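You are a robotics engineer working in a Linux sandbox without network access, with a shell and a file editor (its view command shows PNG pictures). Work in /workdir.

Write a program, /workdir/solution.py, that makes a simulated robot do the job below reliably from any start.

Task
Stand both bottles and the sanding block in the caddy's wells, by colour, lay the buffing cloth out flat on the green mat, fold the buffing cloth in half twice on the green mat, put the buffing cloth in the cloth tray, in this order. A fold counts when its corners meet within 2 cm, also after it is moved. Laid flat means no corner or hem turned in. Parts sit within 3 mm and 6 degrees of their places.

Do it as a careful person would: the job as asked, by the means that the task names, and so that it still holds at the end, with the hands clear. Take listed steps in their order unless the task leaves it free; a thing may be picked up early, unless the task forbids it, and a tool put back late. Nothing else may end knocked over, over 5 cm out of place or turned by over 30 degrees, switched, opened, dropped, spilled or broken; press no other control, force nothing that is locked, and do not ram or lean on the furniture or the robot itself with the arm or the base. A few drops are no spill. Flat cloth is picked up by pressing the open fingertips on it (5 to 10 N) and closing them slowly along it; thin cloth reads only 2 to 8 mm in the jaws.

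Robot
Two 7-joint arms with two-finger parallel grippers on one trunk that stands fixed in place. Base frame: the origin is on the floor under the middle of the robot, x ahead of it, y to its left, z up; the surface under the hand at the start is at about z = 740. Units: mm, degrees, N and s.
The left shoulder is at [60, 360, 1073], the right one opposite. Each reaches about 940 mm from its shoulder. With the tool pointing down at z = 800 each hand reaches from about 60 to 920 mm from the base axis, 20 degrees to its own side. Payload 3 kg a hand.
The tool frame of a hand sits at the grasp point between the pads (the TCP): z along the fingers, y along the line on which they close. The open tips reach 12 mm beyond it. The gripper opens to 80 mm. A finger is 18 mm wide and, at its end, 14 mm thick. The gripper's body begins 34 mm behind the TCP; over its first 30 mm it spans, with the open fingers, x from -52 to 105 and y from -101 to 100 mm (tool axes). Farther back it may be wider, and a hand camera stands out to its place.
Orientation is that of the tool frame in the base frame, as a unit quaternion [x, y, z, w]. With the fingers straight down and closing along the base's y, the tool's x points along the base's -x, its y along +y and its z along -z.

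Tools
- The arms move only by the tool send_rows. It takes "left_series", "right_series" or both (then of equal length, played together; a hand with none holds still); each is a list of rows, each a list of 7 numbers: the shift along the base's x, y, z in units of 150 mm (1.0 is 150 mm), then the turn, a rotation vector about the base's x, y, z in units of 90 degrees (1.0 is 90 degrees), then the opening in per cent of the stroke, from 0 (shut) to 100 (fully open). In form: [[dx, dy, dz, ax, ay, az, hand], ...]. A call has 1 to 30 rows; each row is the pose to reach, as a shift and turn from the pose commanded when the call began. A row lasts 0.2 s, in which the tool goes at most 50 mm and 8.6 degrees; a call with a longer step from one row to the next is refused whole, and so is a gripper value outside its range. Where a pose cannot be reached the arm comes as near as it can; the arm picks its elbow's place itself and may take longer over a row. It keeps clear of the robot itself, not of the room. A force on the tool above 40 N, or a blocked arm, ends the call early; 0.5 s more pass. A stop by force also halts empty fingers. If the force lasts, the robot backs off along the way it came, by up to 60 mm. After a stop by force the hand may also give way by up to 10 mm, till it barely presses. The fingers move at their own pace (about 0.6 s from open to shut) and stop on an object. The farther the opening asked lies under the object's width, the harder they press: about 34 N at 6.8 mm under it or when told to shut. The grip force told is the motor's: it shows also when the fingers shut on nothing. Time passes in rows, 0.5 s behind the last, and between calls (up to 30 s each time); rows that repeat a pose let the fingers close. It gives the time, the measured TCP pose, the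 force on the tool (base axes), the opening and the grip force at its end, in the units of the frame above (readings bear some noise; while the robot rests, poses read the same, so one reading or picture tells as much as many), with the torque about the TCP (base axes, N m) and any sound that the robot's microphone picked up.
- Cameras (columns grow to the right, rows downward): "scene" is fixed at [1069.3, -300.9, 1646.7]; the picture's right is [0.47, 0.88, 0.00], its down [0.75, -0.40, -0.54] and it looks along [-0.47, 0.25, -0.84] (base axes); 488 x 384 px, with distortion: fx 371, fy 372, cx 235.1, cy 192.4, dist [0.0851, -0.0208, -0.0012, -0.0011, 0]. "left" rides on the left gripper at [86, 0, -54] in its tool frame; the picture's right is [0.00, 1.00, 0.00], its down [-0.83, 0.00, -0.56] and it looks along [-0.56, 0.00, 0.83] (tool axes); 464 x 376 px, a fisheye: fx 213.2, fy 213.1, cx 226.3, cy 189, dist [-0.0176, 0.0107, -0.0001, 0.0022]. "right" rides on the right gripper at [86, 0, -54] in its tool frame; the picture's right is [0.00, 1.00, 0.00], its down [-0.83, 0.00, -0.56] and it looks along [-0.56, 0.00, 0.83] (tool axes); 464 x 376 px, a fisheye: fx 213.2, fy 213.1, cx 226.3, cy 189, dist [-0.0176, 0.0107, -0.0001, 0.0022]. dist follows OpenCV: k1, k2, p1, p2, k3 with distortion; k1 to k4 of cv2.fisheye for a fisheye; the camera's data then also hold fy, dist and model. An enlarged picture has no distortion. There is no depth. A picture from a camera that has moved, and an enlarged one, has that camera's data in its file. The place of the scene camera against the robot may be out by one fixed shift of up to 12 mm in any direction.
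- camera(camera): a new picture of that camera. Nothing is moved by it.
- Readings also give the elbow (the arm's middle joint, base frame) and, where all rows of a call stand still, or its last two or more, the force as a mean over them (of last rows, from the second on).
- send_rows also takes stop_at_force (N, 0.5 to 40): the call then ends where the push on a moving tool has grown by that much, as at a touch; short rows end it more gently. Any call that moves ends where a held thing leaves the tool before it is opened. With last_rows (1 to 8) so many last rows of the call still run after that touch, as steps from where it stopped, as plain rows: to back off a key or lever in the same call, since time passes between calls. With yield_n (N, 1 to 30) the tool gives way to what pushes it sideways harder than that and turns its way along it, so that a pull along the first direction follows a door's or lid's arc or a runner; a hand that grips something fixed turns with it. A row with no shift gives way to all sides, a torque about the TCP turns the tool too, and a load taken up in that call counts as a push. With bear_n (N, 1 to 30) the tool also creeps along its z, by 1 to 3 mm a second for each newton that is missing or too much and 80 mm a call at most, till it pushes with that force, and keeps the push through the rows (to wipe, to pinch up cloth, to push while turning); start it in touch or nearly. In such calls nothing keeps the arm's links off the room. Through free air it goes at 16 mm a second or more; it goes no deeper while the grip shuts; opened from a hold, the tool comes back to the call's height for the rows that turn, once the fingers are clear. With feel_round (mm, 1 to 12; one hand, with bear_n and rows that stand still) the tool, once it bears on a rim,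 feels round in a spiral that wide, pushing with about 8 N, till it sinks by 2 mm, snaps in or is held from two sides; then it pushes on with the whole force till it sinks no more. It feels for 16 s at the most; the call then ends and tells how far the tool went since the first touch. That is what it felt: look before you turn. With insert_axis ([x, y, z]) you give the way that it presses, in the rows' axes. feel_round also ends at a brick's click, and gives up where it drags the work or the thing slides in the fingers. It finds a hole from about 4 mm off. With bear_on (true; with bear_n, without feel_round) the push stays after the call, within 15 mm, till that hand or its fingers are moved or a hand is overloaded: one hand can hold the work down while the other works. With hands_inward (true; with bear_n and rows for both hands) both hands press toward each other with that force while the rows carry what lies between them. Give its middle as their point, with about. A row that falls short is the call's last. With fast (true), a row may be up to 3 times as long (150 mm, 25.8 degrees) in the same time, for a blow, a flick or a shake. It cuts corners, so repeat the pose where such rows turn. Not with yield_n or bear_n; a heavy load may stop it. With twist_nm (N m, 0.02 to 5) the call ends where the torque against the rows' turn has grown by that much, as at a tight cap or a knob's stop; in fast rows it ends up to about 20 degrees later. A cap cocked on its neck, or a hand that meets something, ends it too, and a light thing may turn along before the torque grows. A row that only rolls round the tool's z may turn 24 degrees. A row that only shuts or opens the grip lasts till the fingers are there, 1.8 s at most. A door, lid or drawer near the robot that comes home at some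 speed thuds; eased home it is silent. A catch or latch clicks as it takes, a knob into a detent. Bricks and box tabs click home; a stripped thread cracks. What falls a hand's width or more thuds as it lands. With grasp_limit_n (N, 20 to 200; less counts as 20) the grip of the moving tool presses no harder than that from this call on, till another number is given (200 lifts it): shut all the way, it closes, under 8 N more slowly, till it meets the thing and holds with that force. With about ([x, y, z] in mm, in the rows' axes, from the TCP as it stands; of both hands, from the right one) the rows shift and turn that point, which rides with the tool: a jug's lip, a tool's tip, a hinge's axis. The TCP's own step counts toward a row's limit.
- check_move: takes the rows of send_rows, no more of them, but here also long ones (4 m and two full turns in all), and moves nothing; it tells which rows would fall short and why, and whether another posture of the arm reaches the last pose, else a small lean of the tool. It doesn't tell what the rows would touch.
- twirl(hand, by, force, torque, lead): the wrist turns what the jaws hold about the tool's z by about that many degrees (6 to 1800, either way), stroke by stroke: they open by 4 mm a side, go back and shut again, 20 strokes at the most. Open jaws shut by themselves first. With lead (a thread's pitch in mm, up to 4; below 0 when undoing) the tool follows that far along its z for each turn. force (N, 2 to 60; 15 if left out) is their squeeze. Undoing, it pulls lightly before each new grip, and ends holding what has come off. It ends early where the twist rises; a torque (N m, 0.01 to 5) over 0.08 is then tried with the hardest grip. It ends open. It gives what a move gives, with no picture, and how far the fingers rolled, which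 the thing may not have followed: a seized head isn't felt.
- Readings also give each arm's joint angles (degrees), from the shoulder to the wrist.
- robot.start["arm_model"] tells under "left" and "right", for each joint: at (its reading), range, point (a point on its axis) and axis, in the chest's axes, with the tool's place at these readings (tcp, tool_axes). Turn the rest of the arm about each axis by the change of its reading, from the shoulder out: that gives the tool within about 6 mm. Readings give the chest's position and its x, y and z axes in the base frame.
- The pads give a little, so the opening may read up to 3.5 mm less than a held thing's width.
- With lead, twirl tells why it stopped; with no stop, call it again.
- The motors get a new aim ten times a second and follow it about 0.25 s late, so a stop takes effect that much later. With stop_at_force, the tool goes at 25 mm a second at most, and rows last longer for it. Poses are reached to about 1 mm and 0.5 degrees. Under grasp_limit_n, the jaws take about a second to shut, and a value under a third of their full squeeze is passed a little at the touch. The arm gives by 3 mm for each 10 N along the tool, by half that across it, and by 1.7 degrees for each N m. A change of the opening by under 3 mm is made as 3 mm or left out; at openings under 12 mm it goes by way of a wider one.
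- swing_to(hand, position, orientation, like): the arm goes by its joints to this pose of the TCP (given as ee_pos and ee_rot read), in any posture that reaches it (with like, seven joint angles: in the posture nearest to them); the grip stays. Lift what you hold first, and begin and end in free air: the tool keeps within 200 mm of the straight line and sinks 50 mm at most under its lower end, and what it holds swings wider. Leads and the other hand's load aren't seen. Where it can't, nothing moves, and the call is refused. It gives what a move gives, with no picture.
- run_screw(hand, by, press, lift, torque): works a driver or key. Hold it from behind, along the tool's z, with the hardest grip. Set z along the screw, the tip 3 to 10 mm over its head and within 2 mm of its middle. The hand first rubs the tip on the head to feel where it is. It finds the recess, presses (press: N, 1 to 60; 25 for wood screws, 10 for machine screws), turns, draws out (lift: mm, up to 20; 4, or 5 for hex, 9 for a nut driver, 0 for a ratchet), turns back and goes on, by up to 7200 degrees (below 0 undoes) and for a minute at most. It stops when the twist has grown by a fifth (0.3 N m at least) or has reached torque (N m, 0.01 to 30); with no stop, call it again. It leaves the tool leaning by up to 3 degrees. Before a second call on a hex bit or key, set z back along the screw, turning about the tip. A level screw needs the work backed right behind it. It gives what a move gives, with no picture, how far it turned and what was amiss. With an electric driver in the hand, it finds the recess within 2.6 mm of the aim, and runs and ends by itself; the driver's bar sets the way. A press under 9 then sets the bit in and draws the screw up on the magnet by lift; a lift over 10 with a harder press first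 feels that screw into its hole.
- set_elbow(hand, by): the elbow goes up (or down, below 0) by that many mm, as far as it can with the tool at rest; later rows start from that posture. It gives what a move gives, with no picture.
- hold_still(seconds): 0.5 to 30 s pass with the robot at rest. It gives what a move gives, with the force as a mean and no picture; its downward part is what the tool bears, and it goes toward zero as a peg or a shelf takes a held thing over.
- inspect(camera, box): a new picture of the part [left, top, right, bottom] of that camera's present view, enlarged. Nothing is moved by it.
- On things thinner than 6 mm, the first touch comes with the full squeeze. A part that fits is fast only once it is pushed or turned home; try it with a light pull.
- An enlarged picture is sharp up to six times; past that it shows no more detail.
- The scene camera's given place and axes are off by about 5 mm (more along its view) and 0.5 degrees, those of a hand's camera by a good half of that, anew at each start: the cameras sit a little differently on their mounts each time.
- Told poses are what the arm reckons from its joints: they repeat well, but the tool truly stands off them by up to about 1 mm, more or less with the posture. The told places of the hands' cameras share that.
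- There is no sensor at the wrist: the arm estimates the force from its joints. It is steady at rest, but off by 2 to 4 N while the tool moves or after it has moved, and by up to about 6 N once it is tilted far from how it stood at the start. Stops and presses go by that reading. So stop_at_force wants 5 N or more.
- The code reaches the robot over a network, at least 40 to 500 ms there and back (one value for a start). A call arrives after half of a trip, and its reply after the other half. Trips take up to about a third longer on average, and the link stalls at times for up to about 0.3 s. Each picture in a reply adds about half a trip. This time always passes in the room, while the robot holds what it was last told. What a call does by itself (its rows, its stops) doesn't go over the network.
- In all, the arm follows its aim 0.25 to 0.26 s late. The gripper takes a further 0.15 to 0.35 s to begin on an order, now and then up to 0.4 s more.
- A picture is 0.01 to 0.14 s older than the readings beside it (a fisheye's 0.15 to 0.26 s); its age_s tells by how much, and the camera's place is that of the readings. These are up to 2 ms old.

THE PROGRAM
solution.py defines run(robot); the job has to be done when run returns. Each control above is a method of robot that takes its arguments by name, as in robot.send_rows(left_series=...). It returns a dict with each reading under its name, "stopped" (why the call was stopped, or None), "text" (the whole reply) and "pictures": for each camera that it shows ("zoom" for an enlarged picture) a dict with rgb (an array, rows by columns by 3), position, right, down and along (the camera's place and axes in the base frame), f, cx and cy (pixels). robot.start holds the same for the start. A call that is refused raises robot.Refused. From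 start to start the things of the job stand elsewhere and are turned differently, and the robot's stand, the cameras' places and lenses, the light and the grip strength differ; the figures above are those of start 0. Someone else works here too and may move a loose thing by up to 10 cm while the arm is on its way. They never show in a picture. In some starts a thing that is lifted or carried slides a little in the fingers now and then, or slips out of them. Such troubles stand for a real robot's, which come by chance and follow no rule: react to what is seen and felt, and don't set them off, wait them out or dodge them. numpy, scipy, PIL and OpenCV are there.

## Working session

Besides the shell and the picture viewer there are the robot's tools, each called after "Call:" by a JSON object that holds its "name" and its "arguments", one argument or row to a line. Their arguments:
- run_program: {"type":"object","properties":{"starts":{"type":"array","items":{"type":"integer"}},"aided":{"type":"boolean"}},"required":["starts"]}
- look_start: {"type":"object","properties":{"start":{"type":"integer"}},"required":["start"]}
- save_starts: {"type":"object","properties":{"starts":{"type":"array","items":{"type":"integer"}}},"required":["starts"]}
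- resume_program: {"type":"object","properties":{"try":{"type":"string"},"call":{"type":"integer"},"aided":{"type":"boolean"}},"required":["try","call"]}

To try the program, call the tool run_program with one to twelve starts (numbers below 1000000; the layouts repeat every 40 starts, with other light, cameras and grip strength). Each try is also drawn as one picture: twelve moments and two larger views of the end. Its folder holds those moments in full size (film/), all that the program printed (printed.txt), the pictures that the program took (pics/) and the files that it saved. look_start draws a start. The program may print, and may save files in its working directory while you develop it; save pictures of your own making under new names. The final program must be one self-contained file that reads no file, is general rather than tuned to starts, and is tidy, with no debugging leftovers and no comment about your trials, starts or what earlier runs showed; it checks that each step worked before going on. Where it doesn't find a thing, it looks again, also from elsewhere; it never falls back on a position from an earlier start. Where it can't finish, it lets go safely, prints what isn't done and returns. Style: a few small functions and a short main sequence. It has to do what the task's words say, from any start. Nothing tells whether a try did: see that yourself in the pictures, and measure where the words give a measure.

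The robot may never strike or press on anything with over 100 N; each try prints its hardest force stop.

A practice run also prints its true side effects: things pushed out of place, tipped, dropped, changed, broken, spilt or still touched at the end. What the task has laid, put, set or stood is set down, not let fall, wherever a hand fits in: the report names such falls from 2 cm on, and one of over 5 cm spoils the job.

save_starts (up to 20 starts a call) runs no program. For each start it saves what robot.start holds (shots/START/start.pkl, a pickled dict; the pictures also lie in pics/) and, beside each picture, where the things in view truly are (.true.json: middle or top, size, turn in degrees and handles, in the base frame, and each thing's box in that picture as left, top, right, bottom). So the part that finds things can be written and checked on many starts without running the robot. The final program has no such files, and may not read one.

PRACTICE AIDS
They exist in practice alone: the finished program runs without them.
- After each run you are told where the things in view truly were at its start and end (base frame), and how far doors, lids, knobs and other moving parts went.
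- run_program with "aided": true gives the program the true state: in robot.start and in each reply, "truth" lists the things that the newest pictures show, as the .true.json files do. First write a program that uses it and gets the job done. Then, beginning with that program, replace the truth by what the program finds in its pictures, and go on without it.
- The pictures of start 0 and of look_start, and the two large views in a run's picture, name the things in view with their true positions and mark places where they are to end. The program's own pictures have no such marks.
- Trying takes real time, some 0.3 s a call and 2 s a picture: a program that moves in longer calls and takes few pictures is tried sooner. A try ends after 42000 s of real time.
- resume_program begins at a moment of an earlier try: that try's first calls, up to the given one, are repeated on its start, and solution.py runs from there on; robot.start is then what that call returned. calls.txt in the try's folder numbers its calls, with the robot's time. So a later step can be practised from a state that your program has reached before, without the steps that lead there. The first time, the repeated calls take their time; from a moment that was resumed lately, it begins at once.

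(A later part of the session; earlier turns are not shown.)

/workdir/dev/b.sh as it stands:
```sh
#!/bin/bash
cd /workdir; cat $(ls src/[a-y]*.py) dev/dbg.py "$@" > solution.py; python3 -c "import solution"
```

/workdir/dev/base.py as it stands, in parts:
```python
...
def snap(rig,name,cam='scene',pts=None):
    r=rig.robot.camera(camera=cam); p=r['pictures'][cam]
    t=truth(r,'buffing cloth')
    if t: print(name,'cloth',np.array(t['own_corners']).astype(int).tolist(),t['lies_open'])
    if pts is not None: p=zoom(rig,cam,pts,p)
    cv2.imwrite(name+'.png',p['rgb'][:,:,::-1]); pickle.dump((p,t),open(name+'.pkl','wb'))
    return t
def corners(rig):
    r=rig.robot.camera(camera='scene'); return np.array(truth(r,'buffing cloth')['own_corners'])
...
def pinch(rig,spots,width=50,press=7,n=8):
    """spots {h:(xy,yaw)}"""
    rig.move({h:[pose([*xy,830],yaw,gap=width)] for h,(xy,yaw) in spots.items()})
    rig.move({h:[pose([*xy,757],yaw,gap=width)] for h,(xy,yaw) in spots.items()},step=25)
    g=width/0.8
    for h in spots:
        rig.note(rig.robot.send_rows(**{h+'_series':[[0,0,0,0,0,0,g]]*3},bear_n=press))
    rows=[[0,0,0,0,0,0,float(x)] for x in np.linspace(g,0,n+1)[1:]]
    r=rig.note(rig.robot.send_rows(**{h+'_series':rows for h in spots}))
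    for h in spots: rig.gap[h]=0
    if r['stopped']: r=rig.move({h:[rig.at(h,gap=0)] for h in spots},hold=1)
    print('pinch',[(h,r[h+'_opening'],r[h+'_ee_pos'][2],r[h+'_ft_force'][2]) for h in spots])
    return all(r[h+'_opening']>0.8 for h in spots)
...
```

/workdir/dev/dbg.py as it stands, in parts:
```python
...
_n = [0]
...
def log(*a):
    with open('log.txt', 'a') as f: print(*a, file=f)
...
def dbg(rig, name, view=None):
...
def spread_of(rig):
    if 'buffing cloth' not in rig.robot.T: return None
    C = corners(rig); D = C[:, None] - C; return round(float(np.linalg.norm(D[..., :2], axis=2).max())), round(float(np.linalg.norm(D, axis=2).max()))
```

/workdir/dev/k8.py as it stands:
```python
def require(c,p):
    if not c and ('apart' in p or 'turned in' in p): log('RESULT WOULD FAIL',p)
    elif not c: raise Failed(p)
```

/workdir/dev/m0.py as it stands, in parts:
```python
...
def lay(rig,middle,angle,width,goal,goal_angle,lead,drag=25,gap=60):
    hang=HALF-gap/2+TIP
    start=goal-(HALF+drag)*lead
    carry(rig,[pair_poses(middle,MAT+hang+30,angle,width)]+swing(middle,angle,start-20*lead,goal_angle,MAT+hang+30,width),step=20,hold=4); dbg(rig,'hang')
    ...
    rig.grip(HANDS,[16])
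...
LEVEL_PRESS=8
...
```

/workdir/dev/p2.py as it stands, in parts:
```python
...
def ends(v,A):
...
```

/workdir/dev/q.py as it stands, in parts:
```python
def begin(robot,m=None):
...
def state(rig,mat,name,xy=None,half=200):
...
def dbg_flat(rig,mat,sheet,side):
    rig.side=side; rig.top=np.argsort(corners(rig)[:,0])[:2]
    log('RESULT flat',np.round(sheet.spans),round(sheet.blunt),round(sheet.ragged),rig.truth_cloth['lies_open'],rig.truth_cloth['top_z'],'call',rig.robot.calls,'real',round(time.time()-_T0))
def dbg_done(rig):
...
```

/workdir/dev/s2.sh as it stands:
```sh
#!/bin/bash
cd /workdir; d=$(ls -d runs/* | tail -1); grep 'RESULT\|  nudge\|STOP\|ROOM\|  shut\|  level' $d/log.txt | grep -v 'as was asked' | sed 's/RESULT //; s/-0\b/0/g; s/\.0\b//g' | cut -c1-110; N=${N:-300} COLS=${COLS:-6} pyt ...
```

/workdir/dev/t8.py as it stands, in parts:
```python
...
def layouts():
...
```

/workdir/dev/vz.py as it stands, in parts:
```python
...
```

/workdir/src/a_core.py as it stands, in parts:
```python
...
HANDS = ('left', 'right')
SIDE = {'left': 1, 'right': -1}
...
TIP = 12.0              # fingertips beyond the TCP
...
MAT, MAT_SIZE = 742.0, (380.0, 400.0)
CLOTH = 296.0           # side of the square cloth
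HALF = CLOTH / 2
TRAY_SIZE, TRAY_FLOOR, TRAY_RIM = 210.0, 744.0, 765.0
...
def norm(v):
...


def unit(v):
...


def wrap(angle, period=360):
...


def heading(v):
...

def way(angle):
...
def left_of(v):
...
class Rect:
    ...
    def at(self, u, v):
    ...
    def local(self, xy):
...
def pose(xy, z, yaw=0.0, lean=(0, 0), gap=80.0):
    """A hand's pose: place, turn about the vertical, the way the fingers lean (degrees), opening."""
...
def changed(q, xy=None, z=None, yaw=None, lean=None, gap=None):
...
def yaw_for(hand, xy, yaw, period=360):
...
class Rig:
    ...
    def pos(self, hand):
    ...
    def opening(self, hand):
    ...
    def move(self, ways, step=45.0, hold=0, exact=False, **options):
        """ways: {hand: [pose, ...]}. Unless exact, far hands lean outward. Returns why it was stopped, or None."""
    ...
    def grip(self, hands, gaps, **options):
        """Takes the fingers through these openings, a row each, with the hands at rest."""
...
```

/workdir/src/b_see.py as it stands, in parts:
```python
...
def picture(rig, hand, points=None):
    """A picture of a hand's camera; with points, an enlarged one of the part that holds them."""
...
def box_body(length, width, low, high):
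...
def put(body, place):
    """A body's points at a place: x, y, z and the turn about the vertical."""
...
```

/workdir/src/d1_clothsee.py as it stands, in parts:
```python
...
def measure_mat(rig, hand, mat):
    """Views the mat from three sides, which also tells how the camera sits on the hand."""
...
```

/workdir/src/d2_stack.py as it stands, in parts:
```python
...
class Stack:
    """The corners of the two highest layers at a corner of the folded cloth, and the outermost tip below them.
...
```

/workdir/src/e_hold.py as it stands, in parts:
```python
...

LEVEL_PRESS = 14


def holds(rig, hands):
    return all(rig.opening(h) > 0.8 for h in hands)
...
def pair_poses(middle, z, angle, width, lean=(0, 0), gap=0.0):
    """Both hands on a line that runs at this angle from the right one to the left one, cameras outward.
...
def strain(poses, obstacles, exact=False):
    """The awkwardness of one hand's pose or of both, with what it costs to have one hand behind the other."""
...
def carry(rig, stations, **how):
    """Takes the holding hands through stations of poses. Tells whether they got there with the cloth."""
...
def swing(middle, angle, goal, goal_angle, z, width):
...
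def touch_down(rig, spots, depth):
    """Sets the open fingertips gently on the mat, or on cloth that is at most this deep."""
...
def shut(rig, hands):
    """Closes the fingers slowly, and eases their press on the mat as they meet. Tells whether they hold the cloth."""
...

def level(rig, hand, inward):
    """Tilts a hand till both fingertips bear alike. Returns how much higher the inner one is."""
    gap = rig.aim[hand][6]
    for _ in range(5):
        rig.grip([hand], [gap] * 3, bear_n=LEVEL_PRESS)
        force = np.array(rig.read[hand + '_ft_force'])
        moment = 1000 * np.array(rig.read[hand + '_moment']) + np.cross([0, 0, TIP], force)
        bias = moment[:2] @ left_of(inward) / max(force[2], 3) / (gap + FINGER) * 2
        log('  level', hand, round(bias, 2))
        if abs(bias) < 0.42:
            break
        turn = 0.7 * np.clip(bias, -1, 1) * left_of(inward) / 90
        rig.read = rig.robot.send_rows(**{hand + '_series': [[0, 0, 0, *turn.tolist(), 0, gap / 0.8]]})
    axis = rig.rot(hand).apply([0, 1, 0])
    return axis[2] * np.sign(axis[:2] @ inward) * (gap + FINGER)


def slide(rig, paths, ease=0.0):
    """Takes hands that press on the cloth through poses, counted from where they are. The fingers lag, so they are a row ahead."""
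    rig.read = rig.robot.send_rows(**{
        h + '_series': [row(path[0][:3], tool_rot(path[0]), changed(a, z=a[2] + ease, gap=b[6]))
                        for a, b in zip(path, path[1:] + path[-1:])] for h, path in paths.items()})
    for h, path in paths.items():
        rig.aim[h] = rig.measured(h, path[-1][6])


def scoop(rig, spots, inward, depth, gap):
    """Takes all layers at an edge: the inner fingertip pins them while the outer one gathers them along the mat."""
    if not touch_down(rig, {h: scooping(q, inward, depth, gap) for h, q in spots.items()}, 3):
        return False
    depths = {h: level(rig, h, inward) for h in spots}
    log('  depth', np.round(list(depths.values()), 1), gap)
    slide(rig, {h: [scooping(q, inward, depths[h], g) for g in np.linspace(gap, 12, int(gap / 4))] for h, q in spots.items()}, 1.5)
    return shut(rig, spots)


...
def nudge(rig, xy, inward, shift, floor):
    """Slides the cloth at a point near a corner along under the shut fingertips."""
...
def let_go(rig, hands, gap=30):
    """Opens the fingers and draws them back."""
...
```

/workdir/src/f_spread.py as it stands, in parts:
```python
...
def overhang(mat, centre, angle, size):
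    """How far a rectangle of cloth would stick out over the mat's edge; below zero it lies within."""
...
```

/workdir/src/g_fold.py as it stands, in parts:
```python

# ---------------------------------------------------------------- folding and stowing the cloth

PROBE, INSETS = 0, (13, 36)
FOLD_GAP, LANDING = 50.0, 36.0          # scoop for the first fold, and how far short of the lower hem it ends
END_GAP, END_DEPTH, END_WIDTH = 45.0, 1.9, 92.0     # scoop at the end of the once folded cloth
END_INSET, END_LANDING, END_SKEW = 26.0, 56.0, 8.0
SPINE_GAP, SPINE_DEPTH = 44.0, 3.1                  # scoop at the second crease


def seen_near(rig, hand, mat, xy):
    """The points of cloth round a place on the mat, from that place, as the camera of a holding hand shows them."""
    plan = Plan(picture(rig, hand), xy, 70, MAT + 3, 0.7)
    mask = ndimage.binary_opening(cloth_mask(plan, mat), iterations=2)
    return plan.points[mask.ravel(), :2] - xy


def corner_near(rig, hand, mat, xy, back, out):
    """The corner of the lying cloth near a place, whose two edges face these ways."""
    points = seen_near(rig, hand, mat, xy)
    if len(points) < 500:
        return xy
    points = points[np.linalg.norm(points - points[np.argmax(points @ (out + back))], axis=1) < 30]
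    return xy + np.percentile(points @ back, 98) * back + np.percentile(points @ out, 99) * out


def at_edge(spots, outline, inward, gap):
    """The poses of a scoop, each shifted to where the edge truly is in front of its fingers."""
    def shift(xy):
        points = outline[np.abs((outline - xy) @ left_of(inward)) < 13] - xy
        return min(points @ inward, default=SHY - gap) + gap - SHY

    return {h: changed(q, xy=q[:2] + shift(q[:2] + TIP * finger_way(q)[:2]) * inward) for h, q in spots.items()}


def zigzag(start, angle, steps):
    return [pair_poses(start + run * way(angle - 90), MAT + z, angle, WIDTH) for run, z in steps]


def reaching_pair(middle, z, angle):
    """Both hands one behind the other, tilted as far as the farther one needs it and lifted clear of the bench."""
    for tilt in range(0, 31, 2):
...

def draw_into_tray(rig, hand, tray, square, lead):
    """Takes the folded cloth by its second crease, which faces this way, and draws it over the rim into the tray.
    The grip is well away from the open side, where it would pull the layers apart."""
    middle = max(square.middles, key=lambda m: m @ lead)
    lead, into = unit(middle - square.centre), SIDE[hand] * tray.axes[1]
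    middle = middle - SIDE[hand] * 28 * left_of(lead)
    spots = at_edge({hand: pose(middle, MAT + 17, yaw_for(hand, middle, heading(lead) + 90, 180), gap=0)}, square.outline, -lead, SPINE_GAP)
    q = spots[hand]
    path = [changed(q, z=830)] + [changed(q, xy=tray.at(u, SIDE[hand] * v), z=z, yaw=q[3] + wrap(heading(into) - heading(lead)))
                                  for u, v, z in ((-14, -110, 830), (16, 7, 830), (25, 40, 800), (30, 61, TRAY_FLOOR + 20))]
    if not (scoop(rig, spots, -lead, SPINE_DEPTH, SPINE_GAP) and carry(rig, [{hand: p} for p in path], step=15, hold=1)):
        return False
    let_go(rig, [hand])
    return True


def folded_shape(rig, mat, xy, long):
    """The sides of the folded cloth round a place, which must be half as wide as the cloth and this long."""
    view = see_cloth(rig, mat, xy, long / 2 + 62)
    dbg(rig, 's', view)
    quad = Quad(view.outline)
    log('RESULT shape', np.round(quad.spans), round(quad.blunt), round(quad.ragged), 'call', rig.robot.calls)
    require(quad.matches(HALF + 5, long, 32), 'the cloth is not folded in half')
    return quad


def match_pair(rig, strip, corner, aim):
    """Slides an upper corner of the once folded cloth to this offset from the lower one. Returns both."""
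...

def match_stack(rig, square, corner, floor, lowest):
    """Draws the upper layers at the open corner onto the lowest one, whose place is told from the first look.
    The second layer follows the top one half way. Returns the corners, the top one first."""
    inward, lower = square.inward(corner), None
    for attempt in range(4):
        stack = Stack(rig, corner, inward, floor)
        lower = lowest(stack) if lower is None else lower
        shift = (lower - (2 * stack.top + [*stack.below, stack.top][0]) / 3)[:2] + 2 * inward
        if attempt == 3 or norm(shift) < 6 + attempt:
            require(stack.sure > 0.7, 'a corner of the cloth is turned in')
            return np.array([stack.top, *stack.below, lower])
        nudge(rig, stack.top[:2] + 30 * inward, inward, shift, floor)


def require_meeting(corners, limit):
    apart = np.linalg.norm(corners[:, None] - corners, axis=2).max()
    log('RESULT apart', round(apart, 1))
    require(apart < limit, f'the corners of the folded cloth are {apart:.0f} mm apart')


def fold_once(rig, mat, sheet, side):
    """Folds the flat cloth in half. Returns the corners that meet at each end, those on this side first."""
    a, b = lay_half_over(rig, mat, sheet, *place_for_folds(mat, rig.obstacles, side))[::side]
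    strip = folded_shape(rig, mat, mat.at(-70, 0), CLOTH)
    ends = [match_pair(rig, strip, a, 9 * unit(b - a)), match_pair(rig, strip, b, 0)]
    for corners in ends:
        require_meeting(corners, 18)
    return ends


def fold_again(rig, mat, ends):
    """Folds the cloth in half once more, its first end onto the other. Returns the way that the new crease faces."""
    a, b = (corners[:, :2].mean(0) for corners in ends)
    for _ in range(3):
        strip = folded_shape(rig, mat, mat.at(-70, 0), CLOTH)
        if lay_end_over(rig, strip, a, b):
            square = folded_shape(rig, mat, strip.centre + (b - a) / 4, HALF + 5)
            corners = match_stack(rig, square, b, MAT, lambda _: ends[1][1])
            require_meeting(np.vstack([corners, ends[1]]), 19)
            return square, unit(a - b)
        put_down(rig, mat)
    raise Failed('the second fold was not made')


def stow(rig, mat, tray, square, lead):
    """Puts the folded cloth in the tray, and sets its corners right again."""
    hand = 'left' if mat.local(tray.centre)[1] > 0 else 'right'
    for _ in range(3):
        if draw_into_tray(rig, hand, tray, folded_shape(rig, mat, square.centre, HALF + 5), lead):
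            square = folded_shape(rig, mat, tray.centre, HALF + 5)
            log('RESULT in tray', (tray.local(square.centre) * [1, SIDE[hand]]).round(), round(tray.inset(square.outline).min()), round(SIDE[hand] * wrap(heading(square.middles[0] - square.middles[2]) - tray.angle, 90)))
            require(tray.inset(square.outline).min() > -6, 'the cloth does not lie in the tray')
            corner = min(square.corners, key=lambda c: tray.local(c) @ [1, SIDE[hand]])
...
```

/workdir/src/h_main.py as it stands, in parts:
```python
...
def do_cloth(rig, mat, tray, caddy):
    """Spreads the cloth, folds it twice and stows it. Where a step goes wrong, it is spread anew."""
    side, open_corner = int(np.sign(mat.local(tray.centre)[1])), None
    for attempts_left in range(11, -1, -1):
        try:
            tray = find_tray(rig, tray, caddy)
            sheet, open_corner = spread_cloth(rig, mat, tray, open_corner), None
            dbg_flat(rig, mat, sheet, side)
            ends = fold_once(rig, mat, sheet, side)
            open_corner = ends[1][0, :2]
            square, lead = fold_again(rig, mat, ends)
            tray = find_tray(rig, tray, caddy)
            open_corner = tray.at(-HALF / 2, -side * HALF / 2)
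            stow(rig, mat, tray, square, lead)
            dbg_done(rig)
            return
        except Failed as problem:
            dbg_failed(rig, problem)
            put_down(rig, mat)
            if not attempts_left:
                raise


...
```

View /workdir/dev/m1.png

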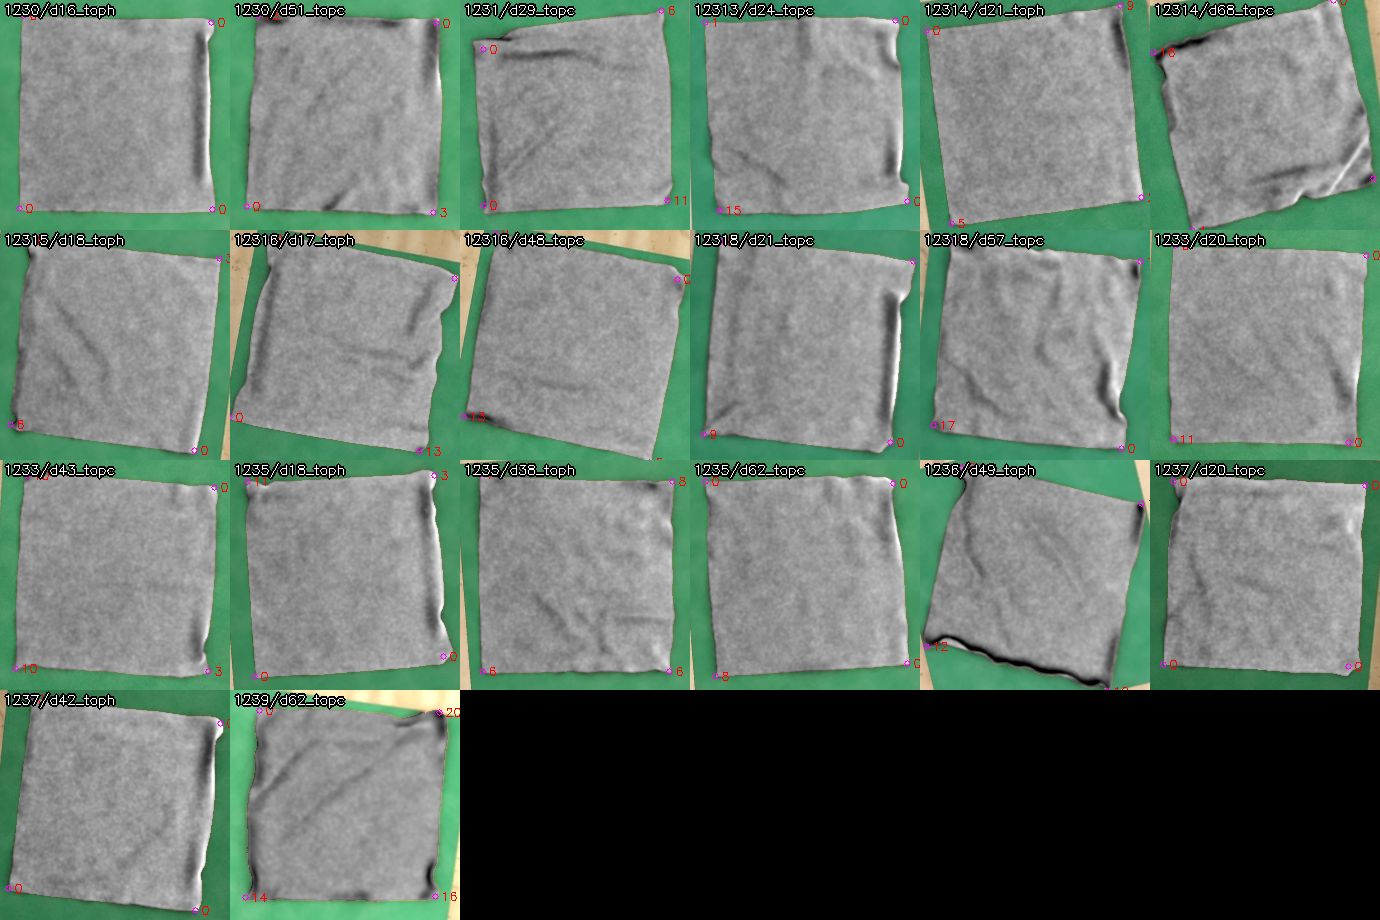

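```bash
cd /workdir; grep -h 'RESULT flat' runs/123_*/log.txt | sed 's/RESULT flat //; s/real.*//' | awk '{print $5}' | tr '\n' ' '; python3 - <<'E'
s=open('src/g_fold.py').read()
import re
def grab(name):
    m=re.search(rf'^def {name}\b.*?(?=^def |\Z)',s,re.S|re.M); return m.group(0).rstrip('\n')+'\n\n\n'
new='''

# ---------------------------------------------------------------- folding and stowing the cloth

FOLD_GAP, BITE = 61.0, 29.0             # opening for the pinch at a crease, and how much of each half it takes
LONG_HOLD, SHORT_HOLD = 236.0, 110.0    # distance between the hands at the first crease and at the second
RIDGE_RUN = 18.0                        # the once folded cloth is drawn this far to raise a ridge across it
SPINE_GAP, SPINE_DEPTH = 44.0, 3.1      # scoop at the second crease


def tent_stations(crease, lead, angle, width, lean=(0, 0)):
    """Lays a cloth that hangs by its middle line on its side, from the lower edges on."""
    hang, reach = HALF - BITE + TIP, HALF + 25
    return [pair_poses(crease - back * lead, MAT + z, angle, width, lean) for back, z in
            ((reach + 20, hang + 30), (reach, hang + 8), (reach - 50, hang - 20), (BITE, 22))]


def lay_tent(rig, stations, lead):
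    """Lifts the cloth by the ridge in the fingers and lays it down. The opening hands push the ridge over."""
    def line(poses):
        return (poses['left'] + poses['right'])[:2] / 2, heading(poses['left'] - poses['right'])

    (middle, angle), (goal, goal_angle) = line(rig.aim), line(stations[0])
    lift = swing(middle, goal_angle + wrap(angle - goal_angle), goal, goal_angle, stations[0]['left'][2], 2 * norm(goal - stations[0]['left'][:2]))
    lift = [{h: changed(rig.aim[h], z=stations[0][h][2]) for h in HANDS}, stations[0]]
    require(carry(rig, lift, step=20, hold=4) and carry(rig, stations[1:], step=15, hold=1), 'the cloth was not folded')
    rig.grip(HANDS, [16])
    rig.move({h: [changed(q, xy=q[:2] + run * lead, z=q[2] + up, gap=30) for run, up in ((30, 0), (50, 6), (60, 70))]
              for h, q in stations[-1].items()}, step=12)


def near_edge_places(mat, angle, size, margin):
    """Places for a rectangle of cloth along the mat's near edge."""
    room = mat.size / 2 - np.abs(mat.axes @ np.array([way(angle), way(angle + 90)]).T) @ size / 2
    return [mat.at(margin - room[0], side * (room[1] - 16)) for side in (0, 0.5, -0.5, 1, -1)]


def second_fold_plan(mat, side, obstacles, centre, away):
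    """For a once folded cloth whose crease faces away: the cost, the poses that take a ridge across it,
    and the stations and the way in which it is then laid, with the new crease toward the tray's side."""
    def option(far, tilt):
        angle = 90 + wrap(heading(SIDE[far] * away) - 90)
        clamp = pair_poses(centre + (RIDGE_RUN + 1) * away, MAT + 21, angle, SHORT_HOLD, tilt * away, 50)
        lays = [tent_stations(place + (HALF + 25) / 2 * lead, lead, angle, SHORT_HOLD, tilt * away)
                for place in near_edge_places(mat, heading(away), (HALF, HALF + 25), 18)]
        cost, stations = min(((i + max(strain(s, obstacles, True) for s in lay[::3]), lay) for i, lay in enumerate(lays)), key=first)
        return cost + strain(clamp, obstacles, True) + tilt, clamp, stations, lead

    lead = side * left_of(away)
    return min(itertools.starmap(option, itertools.product(HANDS, (0, 8))), key=first)


def first_fold_plan(mat, side, obstacles):
    """The stations and the way in which the cloth is best laid at its first fold, with the second one in mind."""
    options = []
    for turn, margin in itertools.product(range(-40, 41, 10), (16, 0, -16)):
        away = way(mat.angle + turn)
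        for centre in near_edge_places(mat, heading(away), (HALF, CLOTH), margin):
            stations = tent_stations(centre + HALF / 2 * away, away, heading(away) + 90, LONG_HOLD)
            cost = second_fold_plan(mat, side, obstacles, centre + 6 * away, away)[0] + max(strain(s, obstacles) for s in stations[::3])
            options.append((cost + 0.4 * abs(turn + 10 * side) - 2 * margin, stations, away))
    log('RESULT plan', round(min(options, key=first)[0]), round(heading(min(options, key=first)[2]) - mat.angle), side)
    return min(options, key=first)[1:]


def raise_ridge(rig, hand, crease, away):
    """Pinches the middle of the first crease and draws it up and away, which leaves a ridge standing in both layers."""
    q = pose(crease - 3 * away, MAT, yaw_for(hand, crease, heading(-away)), gap=FOLD_GAP)
    require(pinch_level(rig, {hand: q}), 'the crease was not pinched')
    q = rig.aim[hand]
    rig.move({hand: [changed(q, xy=q[:2] + run * away, z=MAT + z, lean=tilt * away) for run, z, tilt in
                     ((0, 20, 10), (5, 40, 22), (RIDGE_RUN, 45, 25), (RIDGE_RUN, 18, 5))]}, step=8, hold=1)
    let_go(rig, [hand], 14)


'''+grab('at_edge')+grab('draw_into_tray')+grab('folded_shape')+'''def match_pair(rig, strip, end):
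    """Slides the upper corner at an end of the once folded cloth onto the lower one. Where that is hidden,
    the cloth's width tells its place."""
    corner, crease = strip.corners[end], strip.corners[end ^ 1]
    inward, lower = strip.inward(corner), None
    for attempt in range(4):
        stack = Stack(rig, corner, inward, MAT)
        hidden = np.array([*crease + (CLOTH - 1 - norm(stack.top[:2] - crease)) * unit(corner - crease), MAT + 1])
        lower = hidden if lower is None else lower
        lower = next((tip for tip in stack.below if norm(tip - lower) < 14), lower)
        shift = (lower - stack.top)[:2]
        log('RESULT pair', shift.round())
        if attempt == 3 or norm(shift) < 8:
            return require_meeting(np.array([stack.top, lower]), 16)
        nudge(rig, stack.top[:2] + 24 * inward, inward, shift, MAT)


'''+grab('match_stack')+grab('require_meeting')+'''def fold_once(rig, mat, sheet, side):
    """Lifts the flat cloth by its middle line and lays it down folded, with the open side toward the robot."""
    stations, away = first_fold_plan(mat, side, rig.obstacles)
    right, left = sheet.middles[::2]
    require(pinch_level(rig, pair_poses(sheet.centre, MAT, heading(left - right), LONG_HOLD, gap=FOLD_GAP)), 'the cloth was not pinched')
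    lay_tent(rig, stations, away)
    strip = folded_shape(rig, mat, mat.at(-60, 0), CLOTH)
    for end in (0, 3):
        match_pair(rig, strip, end)


def fold_again(rig, mat, side):
    """Folds the cloth in half once more, in the same way. Returns its sides and the way that the new crease faces."""
    strip = folded_shape(rig, mat, mat.at(-60, 0), CLOTH)
    away = unit(strip.middles[1] - strip.middles[3])
    cost, clamp, stations, lead = second_fold_plan(mat, side, rig.obstacles, strip.centre, away)
    log('RESULT plan2', round(cost), 'call', rig.robot.calls)
    raise_ridge(rig, max(HANDS, key=lambda h: clamp[h][:2] @ away), strip.middles[1], away)
    dbg_ridge(rig, mat, strip, away)
    require(not (rig.move({h: [changed(rig.aim[h], z=max(950, rig.aim[h][2])), changed(q, z=950), changed(q, z=q[2] + 40)] for h, q in clamp.items()})
                 or rig.move({h: [q] for h, q in clamp.items()}, step=12, hold=1, exact=True)), 'the ridge is out of reach')
    rig.grip(HANDS, np.linspace(45, 0, 10))
    rig.grip(HANDS, [0])
    dbg_clamp(rig, away)
    lay_tent(rig, stations, lead)
    square = folded_shape(rig, mat, np.mean([q[:2] for q in stations[-1].values()], 0) - 50 * lead, HALF + 12)
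    corner = min(square.corners, key=lambda c: c @ (away + lead))
    require_meeting(match_stack(rig, square, corner, MAT, lambda s: [s.top, *s.below][-1]), 19)
    return square, lead


'''+grab('stow')
open('src/g_fold.py','w').write(new.rstrip('\n')+'\n')
import sys; sys.path.insert(0,'dev'); from ed import *
sub('g_fold','''    def line(poses):
        return (poses['left'] + poses['right'])[:2] / 2, heading(poses['left'] - poses['right'])

    (middle, angle), (goal, goal_angle) = line(rig.aim), line(stations[0])
    lift = swing(middle, goal_angle + wrap(angle - goal_angle), goal, goal_angle, stations[0]['left'][2], 2 * norm(goal - stations[0]['left'][:2]))
''','')
sub('e_hold','''def slide(rig''','''def pinch_level(rig, spots):
    """A pinch in which both fingertips gather alike, so that the ridge rises half way between them."""
    if not touch_down(rig, spots, 3):
        return False
    for hand, q in spots.items():
        level(rig, hand, way(q[3] + 90), 8)
    rig.grip(spots, np.linspace(FOLD_GAP - 3, 25, 12))
    return shut(rig, spots)


def slide(rig''')
sub('e_hold','def level(rig, hand, inward):','def level(rig, hand, inward, press):')
sub('e_hold','bear_n=LEVEL_PRESS','bear_n=press')
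sub('e_hold','level(rig, h, inward) for','level(rig, h, inward, 14) for')
sub('e_hold','''LEVEL_PRESS = 14


''','')
sub('h_main','''            ends = fold_once(rig, mat, sheet, side)
            open_corner = ends[1][0, :2]
            square, lead = fold_again(rig, mat, ends)
''','''            open_corner = mat.at(-190, -side * HALF)
            fold_once(rig, mat, sheet, side)
            square, lead = fold_again(rig, mat, side)
''')
E
cat >> dev/q.py <<'E'
def dbg_ridge(rig,mat,strip,away): log('RESULT ridge @',rig.robot.calls)
def dbg_clamp(rig,away):
    snap(rig,min(HANDS,key=lambda h:rig.pos(h)[:2]@away),'clamp',45); log('RESULT clamp',[rig.opening(h) for h in HANDS],'@',rig.robot.calls)
E
python3 - <<'E'
s=open('/workdir/dev/q.py').read()
s=s.replace("rig.side=side; rig.top=np.argsort(corners(rig)[:,0])[:2]","rig.side=side; rig.top=np.argsort(corners(rig)[:,:2]@(sheet.middles[1]-sheet.middles[3]))[:2]")
open('/workdir/dev/q.py','w').write(s)
E
cat > dev/m2.py <<'E'
def run(robot):
    rig,mat=begin(robot); side=1
    for h in HANDS: measure_mat(rig,h,mat)
    s=state(rig,mat,'flat'); dbg_flat(rig,mat,s,side)
    fold_once(rig,mat,s,side); square,lead=fold_again(rig,mat,side); stow(rig,mat,rig.tray,square,lead)
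E
dev/b.sh dev/q.py dev/k8.py dev/m2.py; cat > dev/t16.py <<'E'
import sys; sys.path.insert(0,'dev')
from t8 import *
import time
for s,mat,tray,obs in layouts():
    obs=np.vstack([obs,[[*tray.at(*p),TRAY_RIM] for t in np.linspace(-105,105,15) for e in (-105,105) for p in ((t,e),(e,t))]])
    side=np.sign(mat.local(tray.centre)[1]); t=time.time()
    st,away=first_fold_plan(mat,side,obs); t=time.time()-t; c=(st[-1]['left']+st[-1]['right'])[:2]/2+(BITE-HALF/2)*away
    p=second_fold_plan(mat,side,obs,c,away); l=p[2][-1]
    print(s,mat.centre.round(),int(side),round(heading(away)-mat.angle),round(overhang(mat,c,heading(away),(HALF,CLOTH))),mat.local(c).round(),round(p[0]),max(HANDS,key=lambda h:l[h][0]),mat.local((l['left']+l['right'])[:2]/2).round(),round(t,1))
E
python3 dev/t16.py
```

```text
0.97 0.94 0.92 0.95 1.0 0.92 0.98 0.94 0.95 0.96 0.95 0.96 0.97 0.98 0.96 0.96 0.91 0.96 0.99 0.91 0 [609. -15.] 1 10 -16 [-75.  25.] 86 left [-94. 143.] 4.3
1 [676.  40.] -1 30 -16 [-36.   9.] 73 left [-36.  22.] 4.3
2 [634.  75.] 1 10 -16 [-75.  25.] 58 left [-94. 143.] 4.4
3 [650. -18.] 1 -40 -16 [-22. -23.] 82 right [-23. -26.] 4.4
4 [695. -17.] -1 -40 -16 [-22. -23.] 67 right [ -97. -114.] 4.4
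5 [686.  50.] 1 30 -16 [-36.  19.] 69 left [-93. 122.] 4.3
6 [ 748. -235.] -1 -10 -16 [-75.  13.] 89 right [ -94. -100.] 4.5
7 [705.  66.] 1 30 -16 [-36.  19.] 51 left [-93. 122.] 4.3
8 [728. 127.] -1 30 -16 [-36. -19.] 31 left [-36.  22.] 4.5
9 [695. 104.] -1 40 -16 [-22.  -0.] 38 left [-23.  26.] 4.4
10 [627.  96.] 1 20 -16 [-54.  20.] 50 left [-93.  93.] 4.4
11 [698. 151.] 1 40 -16 [-22. -23.] 26 left [-97.  79.] 4.3
12 [680.   2.] -1 40 -16 [-22.  12.] 73 left [-23.  26.] 4.2
13 [638.  34.] 1 20 -16 [-54.  20.] 73 left [-93. 131.] 4.3
14 [709. 166.] 1 40 -16 [-22. -23.] 45 left [-97.  44.] 4.3
15 [724.  32.] 1 40 -16 [-22.  23.] 120 left [-97. 114.] 4.3
16 [739. 107.] -1 30 -16 [-36.   0.] 31 left [-36.  22.] 4.3
17 [ 688. -132.] -1 -30 -16 [-36. -19.] 31 right [ -93. -122.] 4.3
18 [653.  34.] 1 10 -16 [-75.  25.] 71 left [-94. 143.] 4.2
19 [613.  19.] 1 10 -16 [-75.  25.] 74 left [-94. 143.] 4.3
```

Call:
{"name": "resume_program", "arguments": {
  "try": "080_start0",
  "call": 70,
  "aided": true
}}

```text
start 0: the program ran to its end; ended at 470 s after 138 calls; force stops 0; side effects: none; picture: runs/146_start0/film.png
truly, at the start (base frame, mm): polish bottle middle [852.0, -316.0, 790.0], turned -155.0 degrees; sealant bottle middle [525.0, -319.0, 786.0], turned 58.0 degrees; sanding block middle [676.0, -437.0, 763.0], turned -91.0 degrees; buffing cloth middle [568.0, 45.0, 763.0], its own corners [[608.0, -19.0, 743.0], [663.0, 52.0, 767.0], [519.0, 28.0, 743.0], [504.0, -41.0, 753.0]], 22% lying open; green mat top [609.0, -15.0, 742.0], turned 90.0 degrees; cloth tray top [691.0, 353.0, 744.0], turned 73.0 degrees; polishing caddy middle [680.0, -285.0, 754.0], turned -180.0 degrees; red plug middle [583.0, -530.0, 746.0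], turned 90.0 degrees; right lamp cluster middle [485.0, -601.0, 804.0], turned 90.0 degrees; red plug middle [583.0, -580.0, 746.0], turned 90.0 degrees; red test lead middle [702.0, -555.0, 742.0]; cloth tray middle [691.0, 353.0, 752.0], turned 73.0 degrees; blue plug middle [583.0, -630.0, 746.0], turned 90.0 degrees; blue plug middle [583.0, -680.0, 746.0], turned 90.0 degrees
truly, at the end (base frame, mm): polish bottle middle [852.0, -316.0, 790.0], turned -155.0 degrees; sealant bottle middle [525.0, -319.0, 786.0], turned 58.0 degrees; sanding block middle [676.0, -437.0, 763.0], turned -91.0 degrees; buffing cloth middle [693.0, 351.0, 752.0], its own corners [[615.0, 279.0, 750.0], [613.0, 302.0, 751.0], [614.0, 347.0, 749.0], [611.0, 296.0, 750.0]], 27% lying open; green mat top [609.0, -15.0, 742.0], turned 90.0 degrees; cloth tray top [691.0, 353.0, 744.0], turned 73.0 degrees; cloth tray middle [691.0, 353.0, 752.0], turned 73.0 degrees; right lamp cluster middle [485.0, -601.0, 804.0], turned 90.0 degrees
```

```bash
cd /workdir; sed -i 's/cut -c1-110/cut -c1-150/' dev/s2.sh; COLS=4 N=280 dev/s2.sh
```

```text
flat [291. 298.] 12 8 0.96 758 call 20 real 24
plan 62 10 1
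  level left 0.47
  level left 0.22
  level right 0.23
  shut [2.7, 2.3] call 35
shape [151. 296.] 9 6 call 42
stripB -1,1,2  | given 1,8 seen 0,3,4(43) 0,2,3(67) 0,4,6(96) @ 46
pair [ 2. -1.]
apart 6.5
stripA -14,33,2  | given -20,41 seen -15,33,7(42) -14,31,5(44) -14,31,5(95) @ 51
pair [-15.   5.]
  nudge [-15.   5.] 4.1 0.8 0.3
stripA -19,42,0  | given -21,40 seen -20,41,4(43) -20,41,4(43) -19,42,3(96) @ 62
pair [-4.  2.]
apart 5.2
shape [150. 298.] 6 5 call 65
plan2 84 call 65
  level left 0.06
  shut [1.9] call 74
ridge @ 77
clamp [2.7, 3.2] @ 82
shape [147. 159.] 12 10 call 89
square -20,2,1 -54,-12,-1 -9,-2,-2 =55/55 | given 3,7 seen -1,2,1(46) 0,2,1(91) -20,3,3(94) @ 95
  nudge [  5. -11.] 6 0.3 1.4
square -17,2,1 -62,-9,-3 -16,0,-1 =62/62 | given -6,9 seen -1,2,2(43) 0,2,2(89) -16,5,5(96) @ 106
apart 16.9
shape [148. 160.] 11 9 call 110
  level left 0.48
  level left 0.1
  shut [3] call 119
shape [151. 158.] 13 11 call 125
in tray [5. 3.] 15 5
tray -27,5,3 -56,12,3 -7,2,0 =57/57 | given 2,12 seen 9,8,-2(-47) 0,1,3(89) -27,6,6(91) @ 129
  nudge [  1. -17.] 6.5 0 2.3
tray -22,7,1 -66,15,-1 -16,7,0 =68/68 | given -8,15 seen 3,9,-5(-39) 0,2,4(86) -23,6,3(95) @ 138
apart 23.2
WOULD FAIL the corners of the folded cloth are 23 mm apart
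```

View /workdir/dev/m1.png

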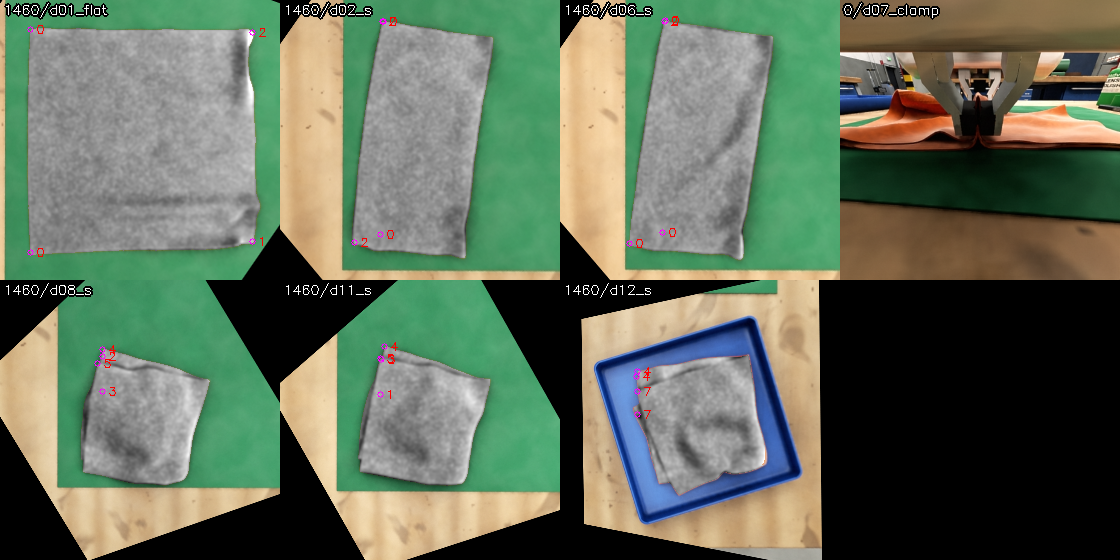

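```bash
cd /workdir; python3 - <<'E'
import sys; sys.path.insert(0,'dev'); from ed import *
fn('g_fold','tent_stations','''def tent_stations(crease, lead, angle, width, lean=(0, 0)):
    """Lays a cloth that hangs by its middle line on its side. The lower edges are dragged, lest they be tucked under."""
    hang = HALF - BITE + TIP
    return [pair_poses(crease - back * lead, MAT + z, angle, width, lean) for back, z in
            ((HALF + 85, hang + 30), (HALF + 75, hang + 10), (HALF - 25, hang - 20), (BITE, 22))]
''')
sub('g_fold','''        lays = [tent_stations(place + (HALF + 25) / 2 * lead, lead, angle, SHORT_HOLD, tilt * away)
                for place in near_edge_places(mat, heading(away), (HALF, HALF + 25), 18)]
        cost, stations = min(((i + max(strain(s, obstacles, True) for s in lay[::3]), lay) for i, lay in enumerate(lays)), key=first)
''','''        lays = [tent_stations(place + HALF / 2 * lead, lead, angle, SHORT_HOLD, tilt * away) for place in places]
        cost, stations = min(((max(strain(s, obstacles, True) for s in lay[::3]), lay) for lay in lays), key=first)
''')
sub('g_fold','''    lead = side * left_of(away)
''','''    lead = side * left_of(away)
    places = [p for p in near_edge_places(mat, heading(away), (HALF, HALF + 25), 18) if side * mat.local(p)[1] > 20]
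''')
E
cat > dev/m4.py <<'E'
LIFT=0
def draw_into_tray(rig, hand, tray, square, lead):
    s=SIDE[hand]; corner=max(square.corners,key=lambda c:c@(lead-s*left_of(lead))); inward=square.inward(corner); into=unit(tray.axes[0]+s*tray.axes[1])
    spots = at_edge({hand: pose(corner, MAT + 17, yaw_for(hand, corner, heading(inward) + 90, 180), gap=0)}, square.outline, inward, SPINE_GAP)
    q = spots[hand]; yaw=q[3] + wrap(heading(into) - heading(-inward))
    if LIFT: path=[changed(q,xy=q[:2]+40*inward,z=MAT+130),changed(q,xy=q[:2]+90*inward,z=MAT+240)]+[changed(q,xy=tray.centre+r*into,z=z,yaw=yaw) for r,z in ((-215,MAT+240),(-205,MAT+205),(-120,MAT+185),(-10,850),(35,800),(85,TRAY_FLOOR+20))]
    else: path=[changed(q,z=830)]+[changed(q,xy=tray.centre+r*into,z=z,yaw=yaw) for r,z in ((-110,830),(20,830),(58,800),(85,TRAY_FLOOR+20))]
    scoop(rig, spots, inward, SPINE_DEPTH, SPINE_GAP); snap(rig,hand,'held',0); log('RESULT held',stack(rig,-lead,s*left_of(lead)),rig.robot.calls)
    carry(rig, [{hand: p} for p in path[:2+LIFT]], step=15, hold=1); dbg(rig,'hang')
    carry(rig, [{hand: p} for p in path[2+LIFT:]], step=15, hold=1); snap(rig,hand,'in',0); log('RESULT in',stack(rig,-s*tray.axes[1],-tray.axes[0]))
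    let_go(rig, [hand])
    return True
E
dev/b.sh dev/q.py dev/k8.py dev/m4.py dev/m2.py
```

```text
(no output)
```

Call:
{"name": "resume_program", "arguments": {
  "try": "080_start0",
  "call": 70,
  "aided": true
}}

```text
start 0: the program ran to its end; ended at 480 s after 139 calls; force stops 0; side effects: none; picture: runs/147_start0/film.png
truly, at the start (base frame, mm): polish bottle middle [852.0, -316.0, 790.0], turned -155.0 degrees; sealant bottle middle [525.0, -319.0, 786.0], turned 58.0 degrees; sanding block middle [676.0, -437.0, 763.0], turned -91.0 degrees; buffing cloth middle [568.0, 45.0, 763.0], its own corners [[608.0, -19.0, 743.0], [663.0, 52.0, 767.0], [519.0, 28.0, 743.0], [504.0, -41.0, 753.0]], 22% lying open; green mat top [609.0, -15.0, 742.0], turned 90.0 degrees; cloth tray top [691.0, 353.0, 744.0], turned 73.0 degrees; polishing caddy middle [680.0, -285.0, 754.0], turned -180.0 degrees; red plug middle [583.0, -530.0, 746.0], turned 90.0 degrees; right lamp cluster middle [485.0, -601.0, 804.0], turned 90.0 degrees; red plug middle [583.0, -580.0, 746.0], turned 90.0 degrees; red test lead middle [702.0, -555.0, 742.0]; cloth tray middle [691.0, 353.0, 752.0], turned 73.0 degrees; blue plug middle [583.0, -630.0, 746.0], turned 90.0 degrees; blue plug middle [583.0, -680.0, 746.0], turned 90.0 degrees
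truly, at the end (base frame, mm): polish bottle middle [852.0, -316.0, 790.0], turned -155.0 degrees; sealant bottle middle [525.0, -319.0, 786.0], turned 58.0 degrees; sanding block middle [676.0, -437.0, 763.0], turned -91.0 degrees; buffing cloth middle [696.0, 362.0, 748.0], its own corners [[608.0, 308.0, 751.0], [610.0, 322.0, 748.0], [603.0, 337.0, 745.0], [607.0, 309.0, 749.0]], 27% lying open; green mat top [609.0, -15.0, 742.0], turned 90.0 degrees; cloth tray top [691.0, 353.0, 744.0], turned 73.0 degrees; cloth tray middle [691.0, 353.0, 752.0], turned 73.0 degrees; right lamp cluster middle [485.0, -601.0, 804.0], turned 90.0 degrees
```

```bash
cd /workdir; sed -i 's/\\|  level//' dev/s2.sh; COLS=5 N=260 dev/s2.sh
```

```text
flat [290. 298.] 12 8 0.96 758 call 20 real 28
plan 65 10 1
  STOP call 34 stopped in row 3 (right hand): the held thing left the tool; the commanded pose is now the measured one
  shut [2.7, 2.3] call 35
shape [150. 296.] 7 6 call 42
stripB -1,0,2  | given 1,7 seen -1,2,2(43) -1,0,2(67) -2,2,4(96) @ 46
pair [-1. -3.]
apart 4.9
stripA -16,19,1  | given -19,25 seen -15,20,2(44) -15,20,2(45) -16,20,4(96) @ 51
pair [-8.  2.]
  nudge [-8.  2.] 3.9 0.3 2
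stripA -18,25,0  | given -19,25 seen -17,24,3(43) -18,25,3(43) -19,26,4(96) @ 62
pair [-2.  0.]
apart 4.7
shape [150. 297.] 6 4 call 65
plan2 89 call 65
  shut [1.9] call 74
ridge @ 77
clamp [2.7, 3.4] @ 82
shape [151. 162.] 6 5 call 89
square -16,3,-5 -18,2,-10 1,-9,-2 =22/24 | given 5,5 seen 1,3,4(58) 0,1,1(86) -16,4,-2(94) @ 95
  nudge [ 4. -9.] 5.7 0.2 1.5
square -15,2,-2 -24,5,-5 1,-6,-1 =27/27 | given -2,8 seen 0,2,1(53) -1,1,1(85) -15,3,0(96) @ 106
apart 14.3
shape [151. 160.] 8 7 call 110
  shut [3] call 117
held -15,2,-3 -22,7,-6 2,-5,0 => (27, 27) 118
in -15,2,-2 -19,12,-8 2,-2,0 => (25, 26)
shape [152. 160.] 15 12 call 126
in tray [ 5. 16.] 1 -6
tray -15,3,-3 -18,13,-8 2,-1,-1 =25/26 | given 5,15 seen 17,38,21(-29) 0,1,1(79) -15,3,-1(95) @ 130
  nudge [0. -9.] 5.6 1.7 3.1
tray -14,3,-3 -25,15,-6 -1,1,-2 =29/30 | given -1,17 seen -1,1,-2(79) 0,1,2(80) -13,6,2(96) @ 139
apart 14
```

View /workdir/dev/m1.png

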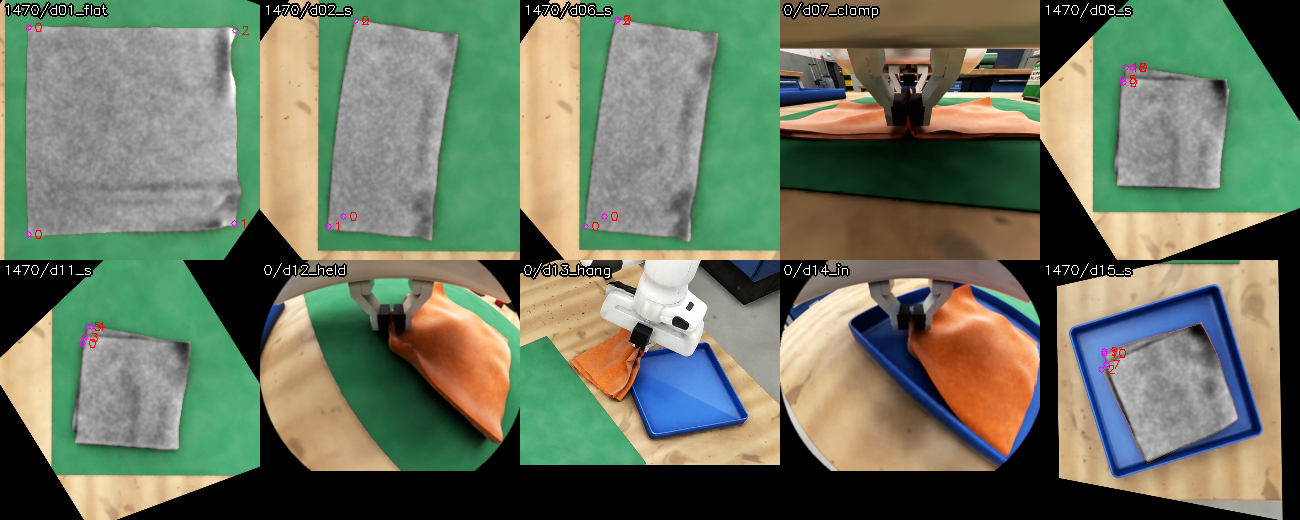

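```bash
cd /workdir; cat > dev/m5.py <<'E'
def require(c,p):
    if not c: log('RESULT WOULD FAIL',p)
def four(rig,e,o):
    C=corners(rig); return ' '.join(f'{(c-C[0])[:2]@e:.0f},{(c-C[0])[:2]@o:.0f},{c[2]-C[0][2]:.0f}' for c in C[[3,1,2]])+f' => {spread_of(rig)} @{rig.robot.calls}'
def gath(rig,y):
    C=corners(rig); return f'low {147-(y-C[0,1]):.0f},{147-(C[3,1]-y):.0f} top {147-(y-C[1,1]):.0f},{147-(C[2,1]-y):.0f} dx {C[1,0]-C[0,0]:.0f},{C[2,0]-C[3,0]:.0f} @{rig.robot.calls}'
def ridge_pic(rig,nr,a,d,name):
    _n[0]+=1; cv2.imwrite(f'd{_n[0]:02d}_{name}.png',picture(rig,nr,put(box_body(60,130,0,60),[*(a+30*d),MAT,heading(d)]))['rgb'][::-1,::-1,::-1]); log('RESULT',name,gath(rig,a[1]))
A,B,D=np.array([443,-15.5]),np.array([591,-15.5]),np.array([1.,0])
def watch(rig,gap,stages,inset=3):
    q=pose(B-inset*D,MAT,yaw_for('left',B,180),gap=gap)
    touch_down(rig,{'left':q},3); level(rig,'left',way(q[3]+90),8); rig.grip(['left'],np.linspace(gap-3,20,max(2,int(gap-20)//3))); shut(rig,['left'])
    q=rig.aim['left']; p=pose(A-50*D,MAT+40,0,20*D,50); rig.move({'right':[changed(p,xy=A-70*D,z=950),p]},hold=1)
    for S in stages:
        rig.move({'left':[changed(q,xy=q[:2]+r*D,z=MAT+h,lean=t*D) for r,h,t in S]},step=8,hold=1); ridge_pic(rig,'right',A,D,'%d_%d_%d'%S[-1])
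E
cat > dev/m6.py <<'E'
def run(robot):
    rig,mat=begin(robot); rig.side=1
    watch(rig,33,[[(0,20,10)],[(5,40,20)],[(15,50,20)],[(30,55,20)],[(45,60,20)],[(45,45,10)]])
E
dev/b.sh dev/q.py dev/m5.py dev/m6.py
```

```text
(no output)
```

Call:
{"name": "resume_program", "arguments": {
  "try": "125_start0",
  "call": 111,
  "aided": true
}}

```text
start 0: the program ran to its end; ended at 305 s after 28 calls; force stops 0; side effects: buffing cloth is still touched; picture: runs/148_start0/film.png
truly, at the start (base frame, mm): polish bottle middle [852.0, -316.0, 790.0], turned -155.0 degrees; sealant bottle middle [525.0, -319.0, 786.0], turned 58.0 degrees; sanding block middle [676.0, -437.0, 763.0], turned -91.0 degrees; buffing cloth middle [568.0, 45.0, 763.0], its own corners [[608.0, -19.0, 743.0], [663.0, 52.0, 767.0], [519.0, 28.0, 743.0], [504.0, -41.0, 753.0]], 22% lying open; green mat top [609.0, -15.0, 742.0], turned 90.0 degrees; cloth tray top [691.0, 353.0, 744.0], turned 73.0 degrees; polishing caddy middle [680.0, -285.0, 754.0], turned -180.0 degrees; red plug middle [583.0, -530.0, 746.0], turned 90.0 degrees; right lamp cluster middle [485.0, -601.0, 804.0], turned 90.0 degrees; red plug middle [583.0, -580.0, 746.0], turned 90.0 degrees; red test lead middle [702.0, -555.0, 742.0]; cloth tray middle [691.0, 353.0, 752.0], turned 73.0 degrees; blue plug middle [583.0, -630.0, 746.0], turned 90.0 degrees; blue plug middle [583.0, -680.0, 746.0], turned 90.0 degrees
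truly, at the end (base frame, mm): polish bottle middle [852.0, -316.0, 790.0], turned -155.0 degrees; sealant bottle middle [525.0, -319.0, 786.0], turned 58.0 degrees; sanding block middle [676.0, -437.0, 763.0], turned -91.0 degrees; buffing cloth middle [559.0, -13.0, 749.0], its own corners [[490.0, -136.0, 743.0], [493.0, -130.0, 745.0], [473.0, 96.0, 746.0], [472.0, 100.0, 745.0]], 43% lying open; green mat top [609.0, -15.0, 742.0], turned 90.0 degrees; cloth tray top [691.0, 353.0, 744.0], turned 73.0 degrees; polishing caddy middle [680.0, -285.0, 754.0], turned -180.0 degrees; cloth tray middle [691.0, 353.0, 752.0], turned 73.0 degrees
```

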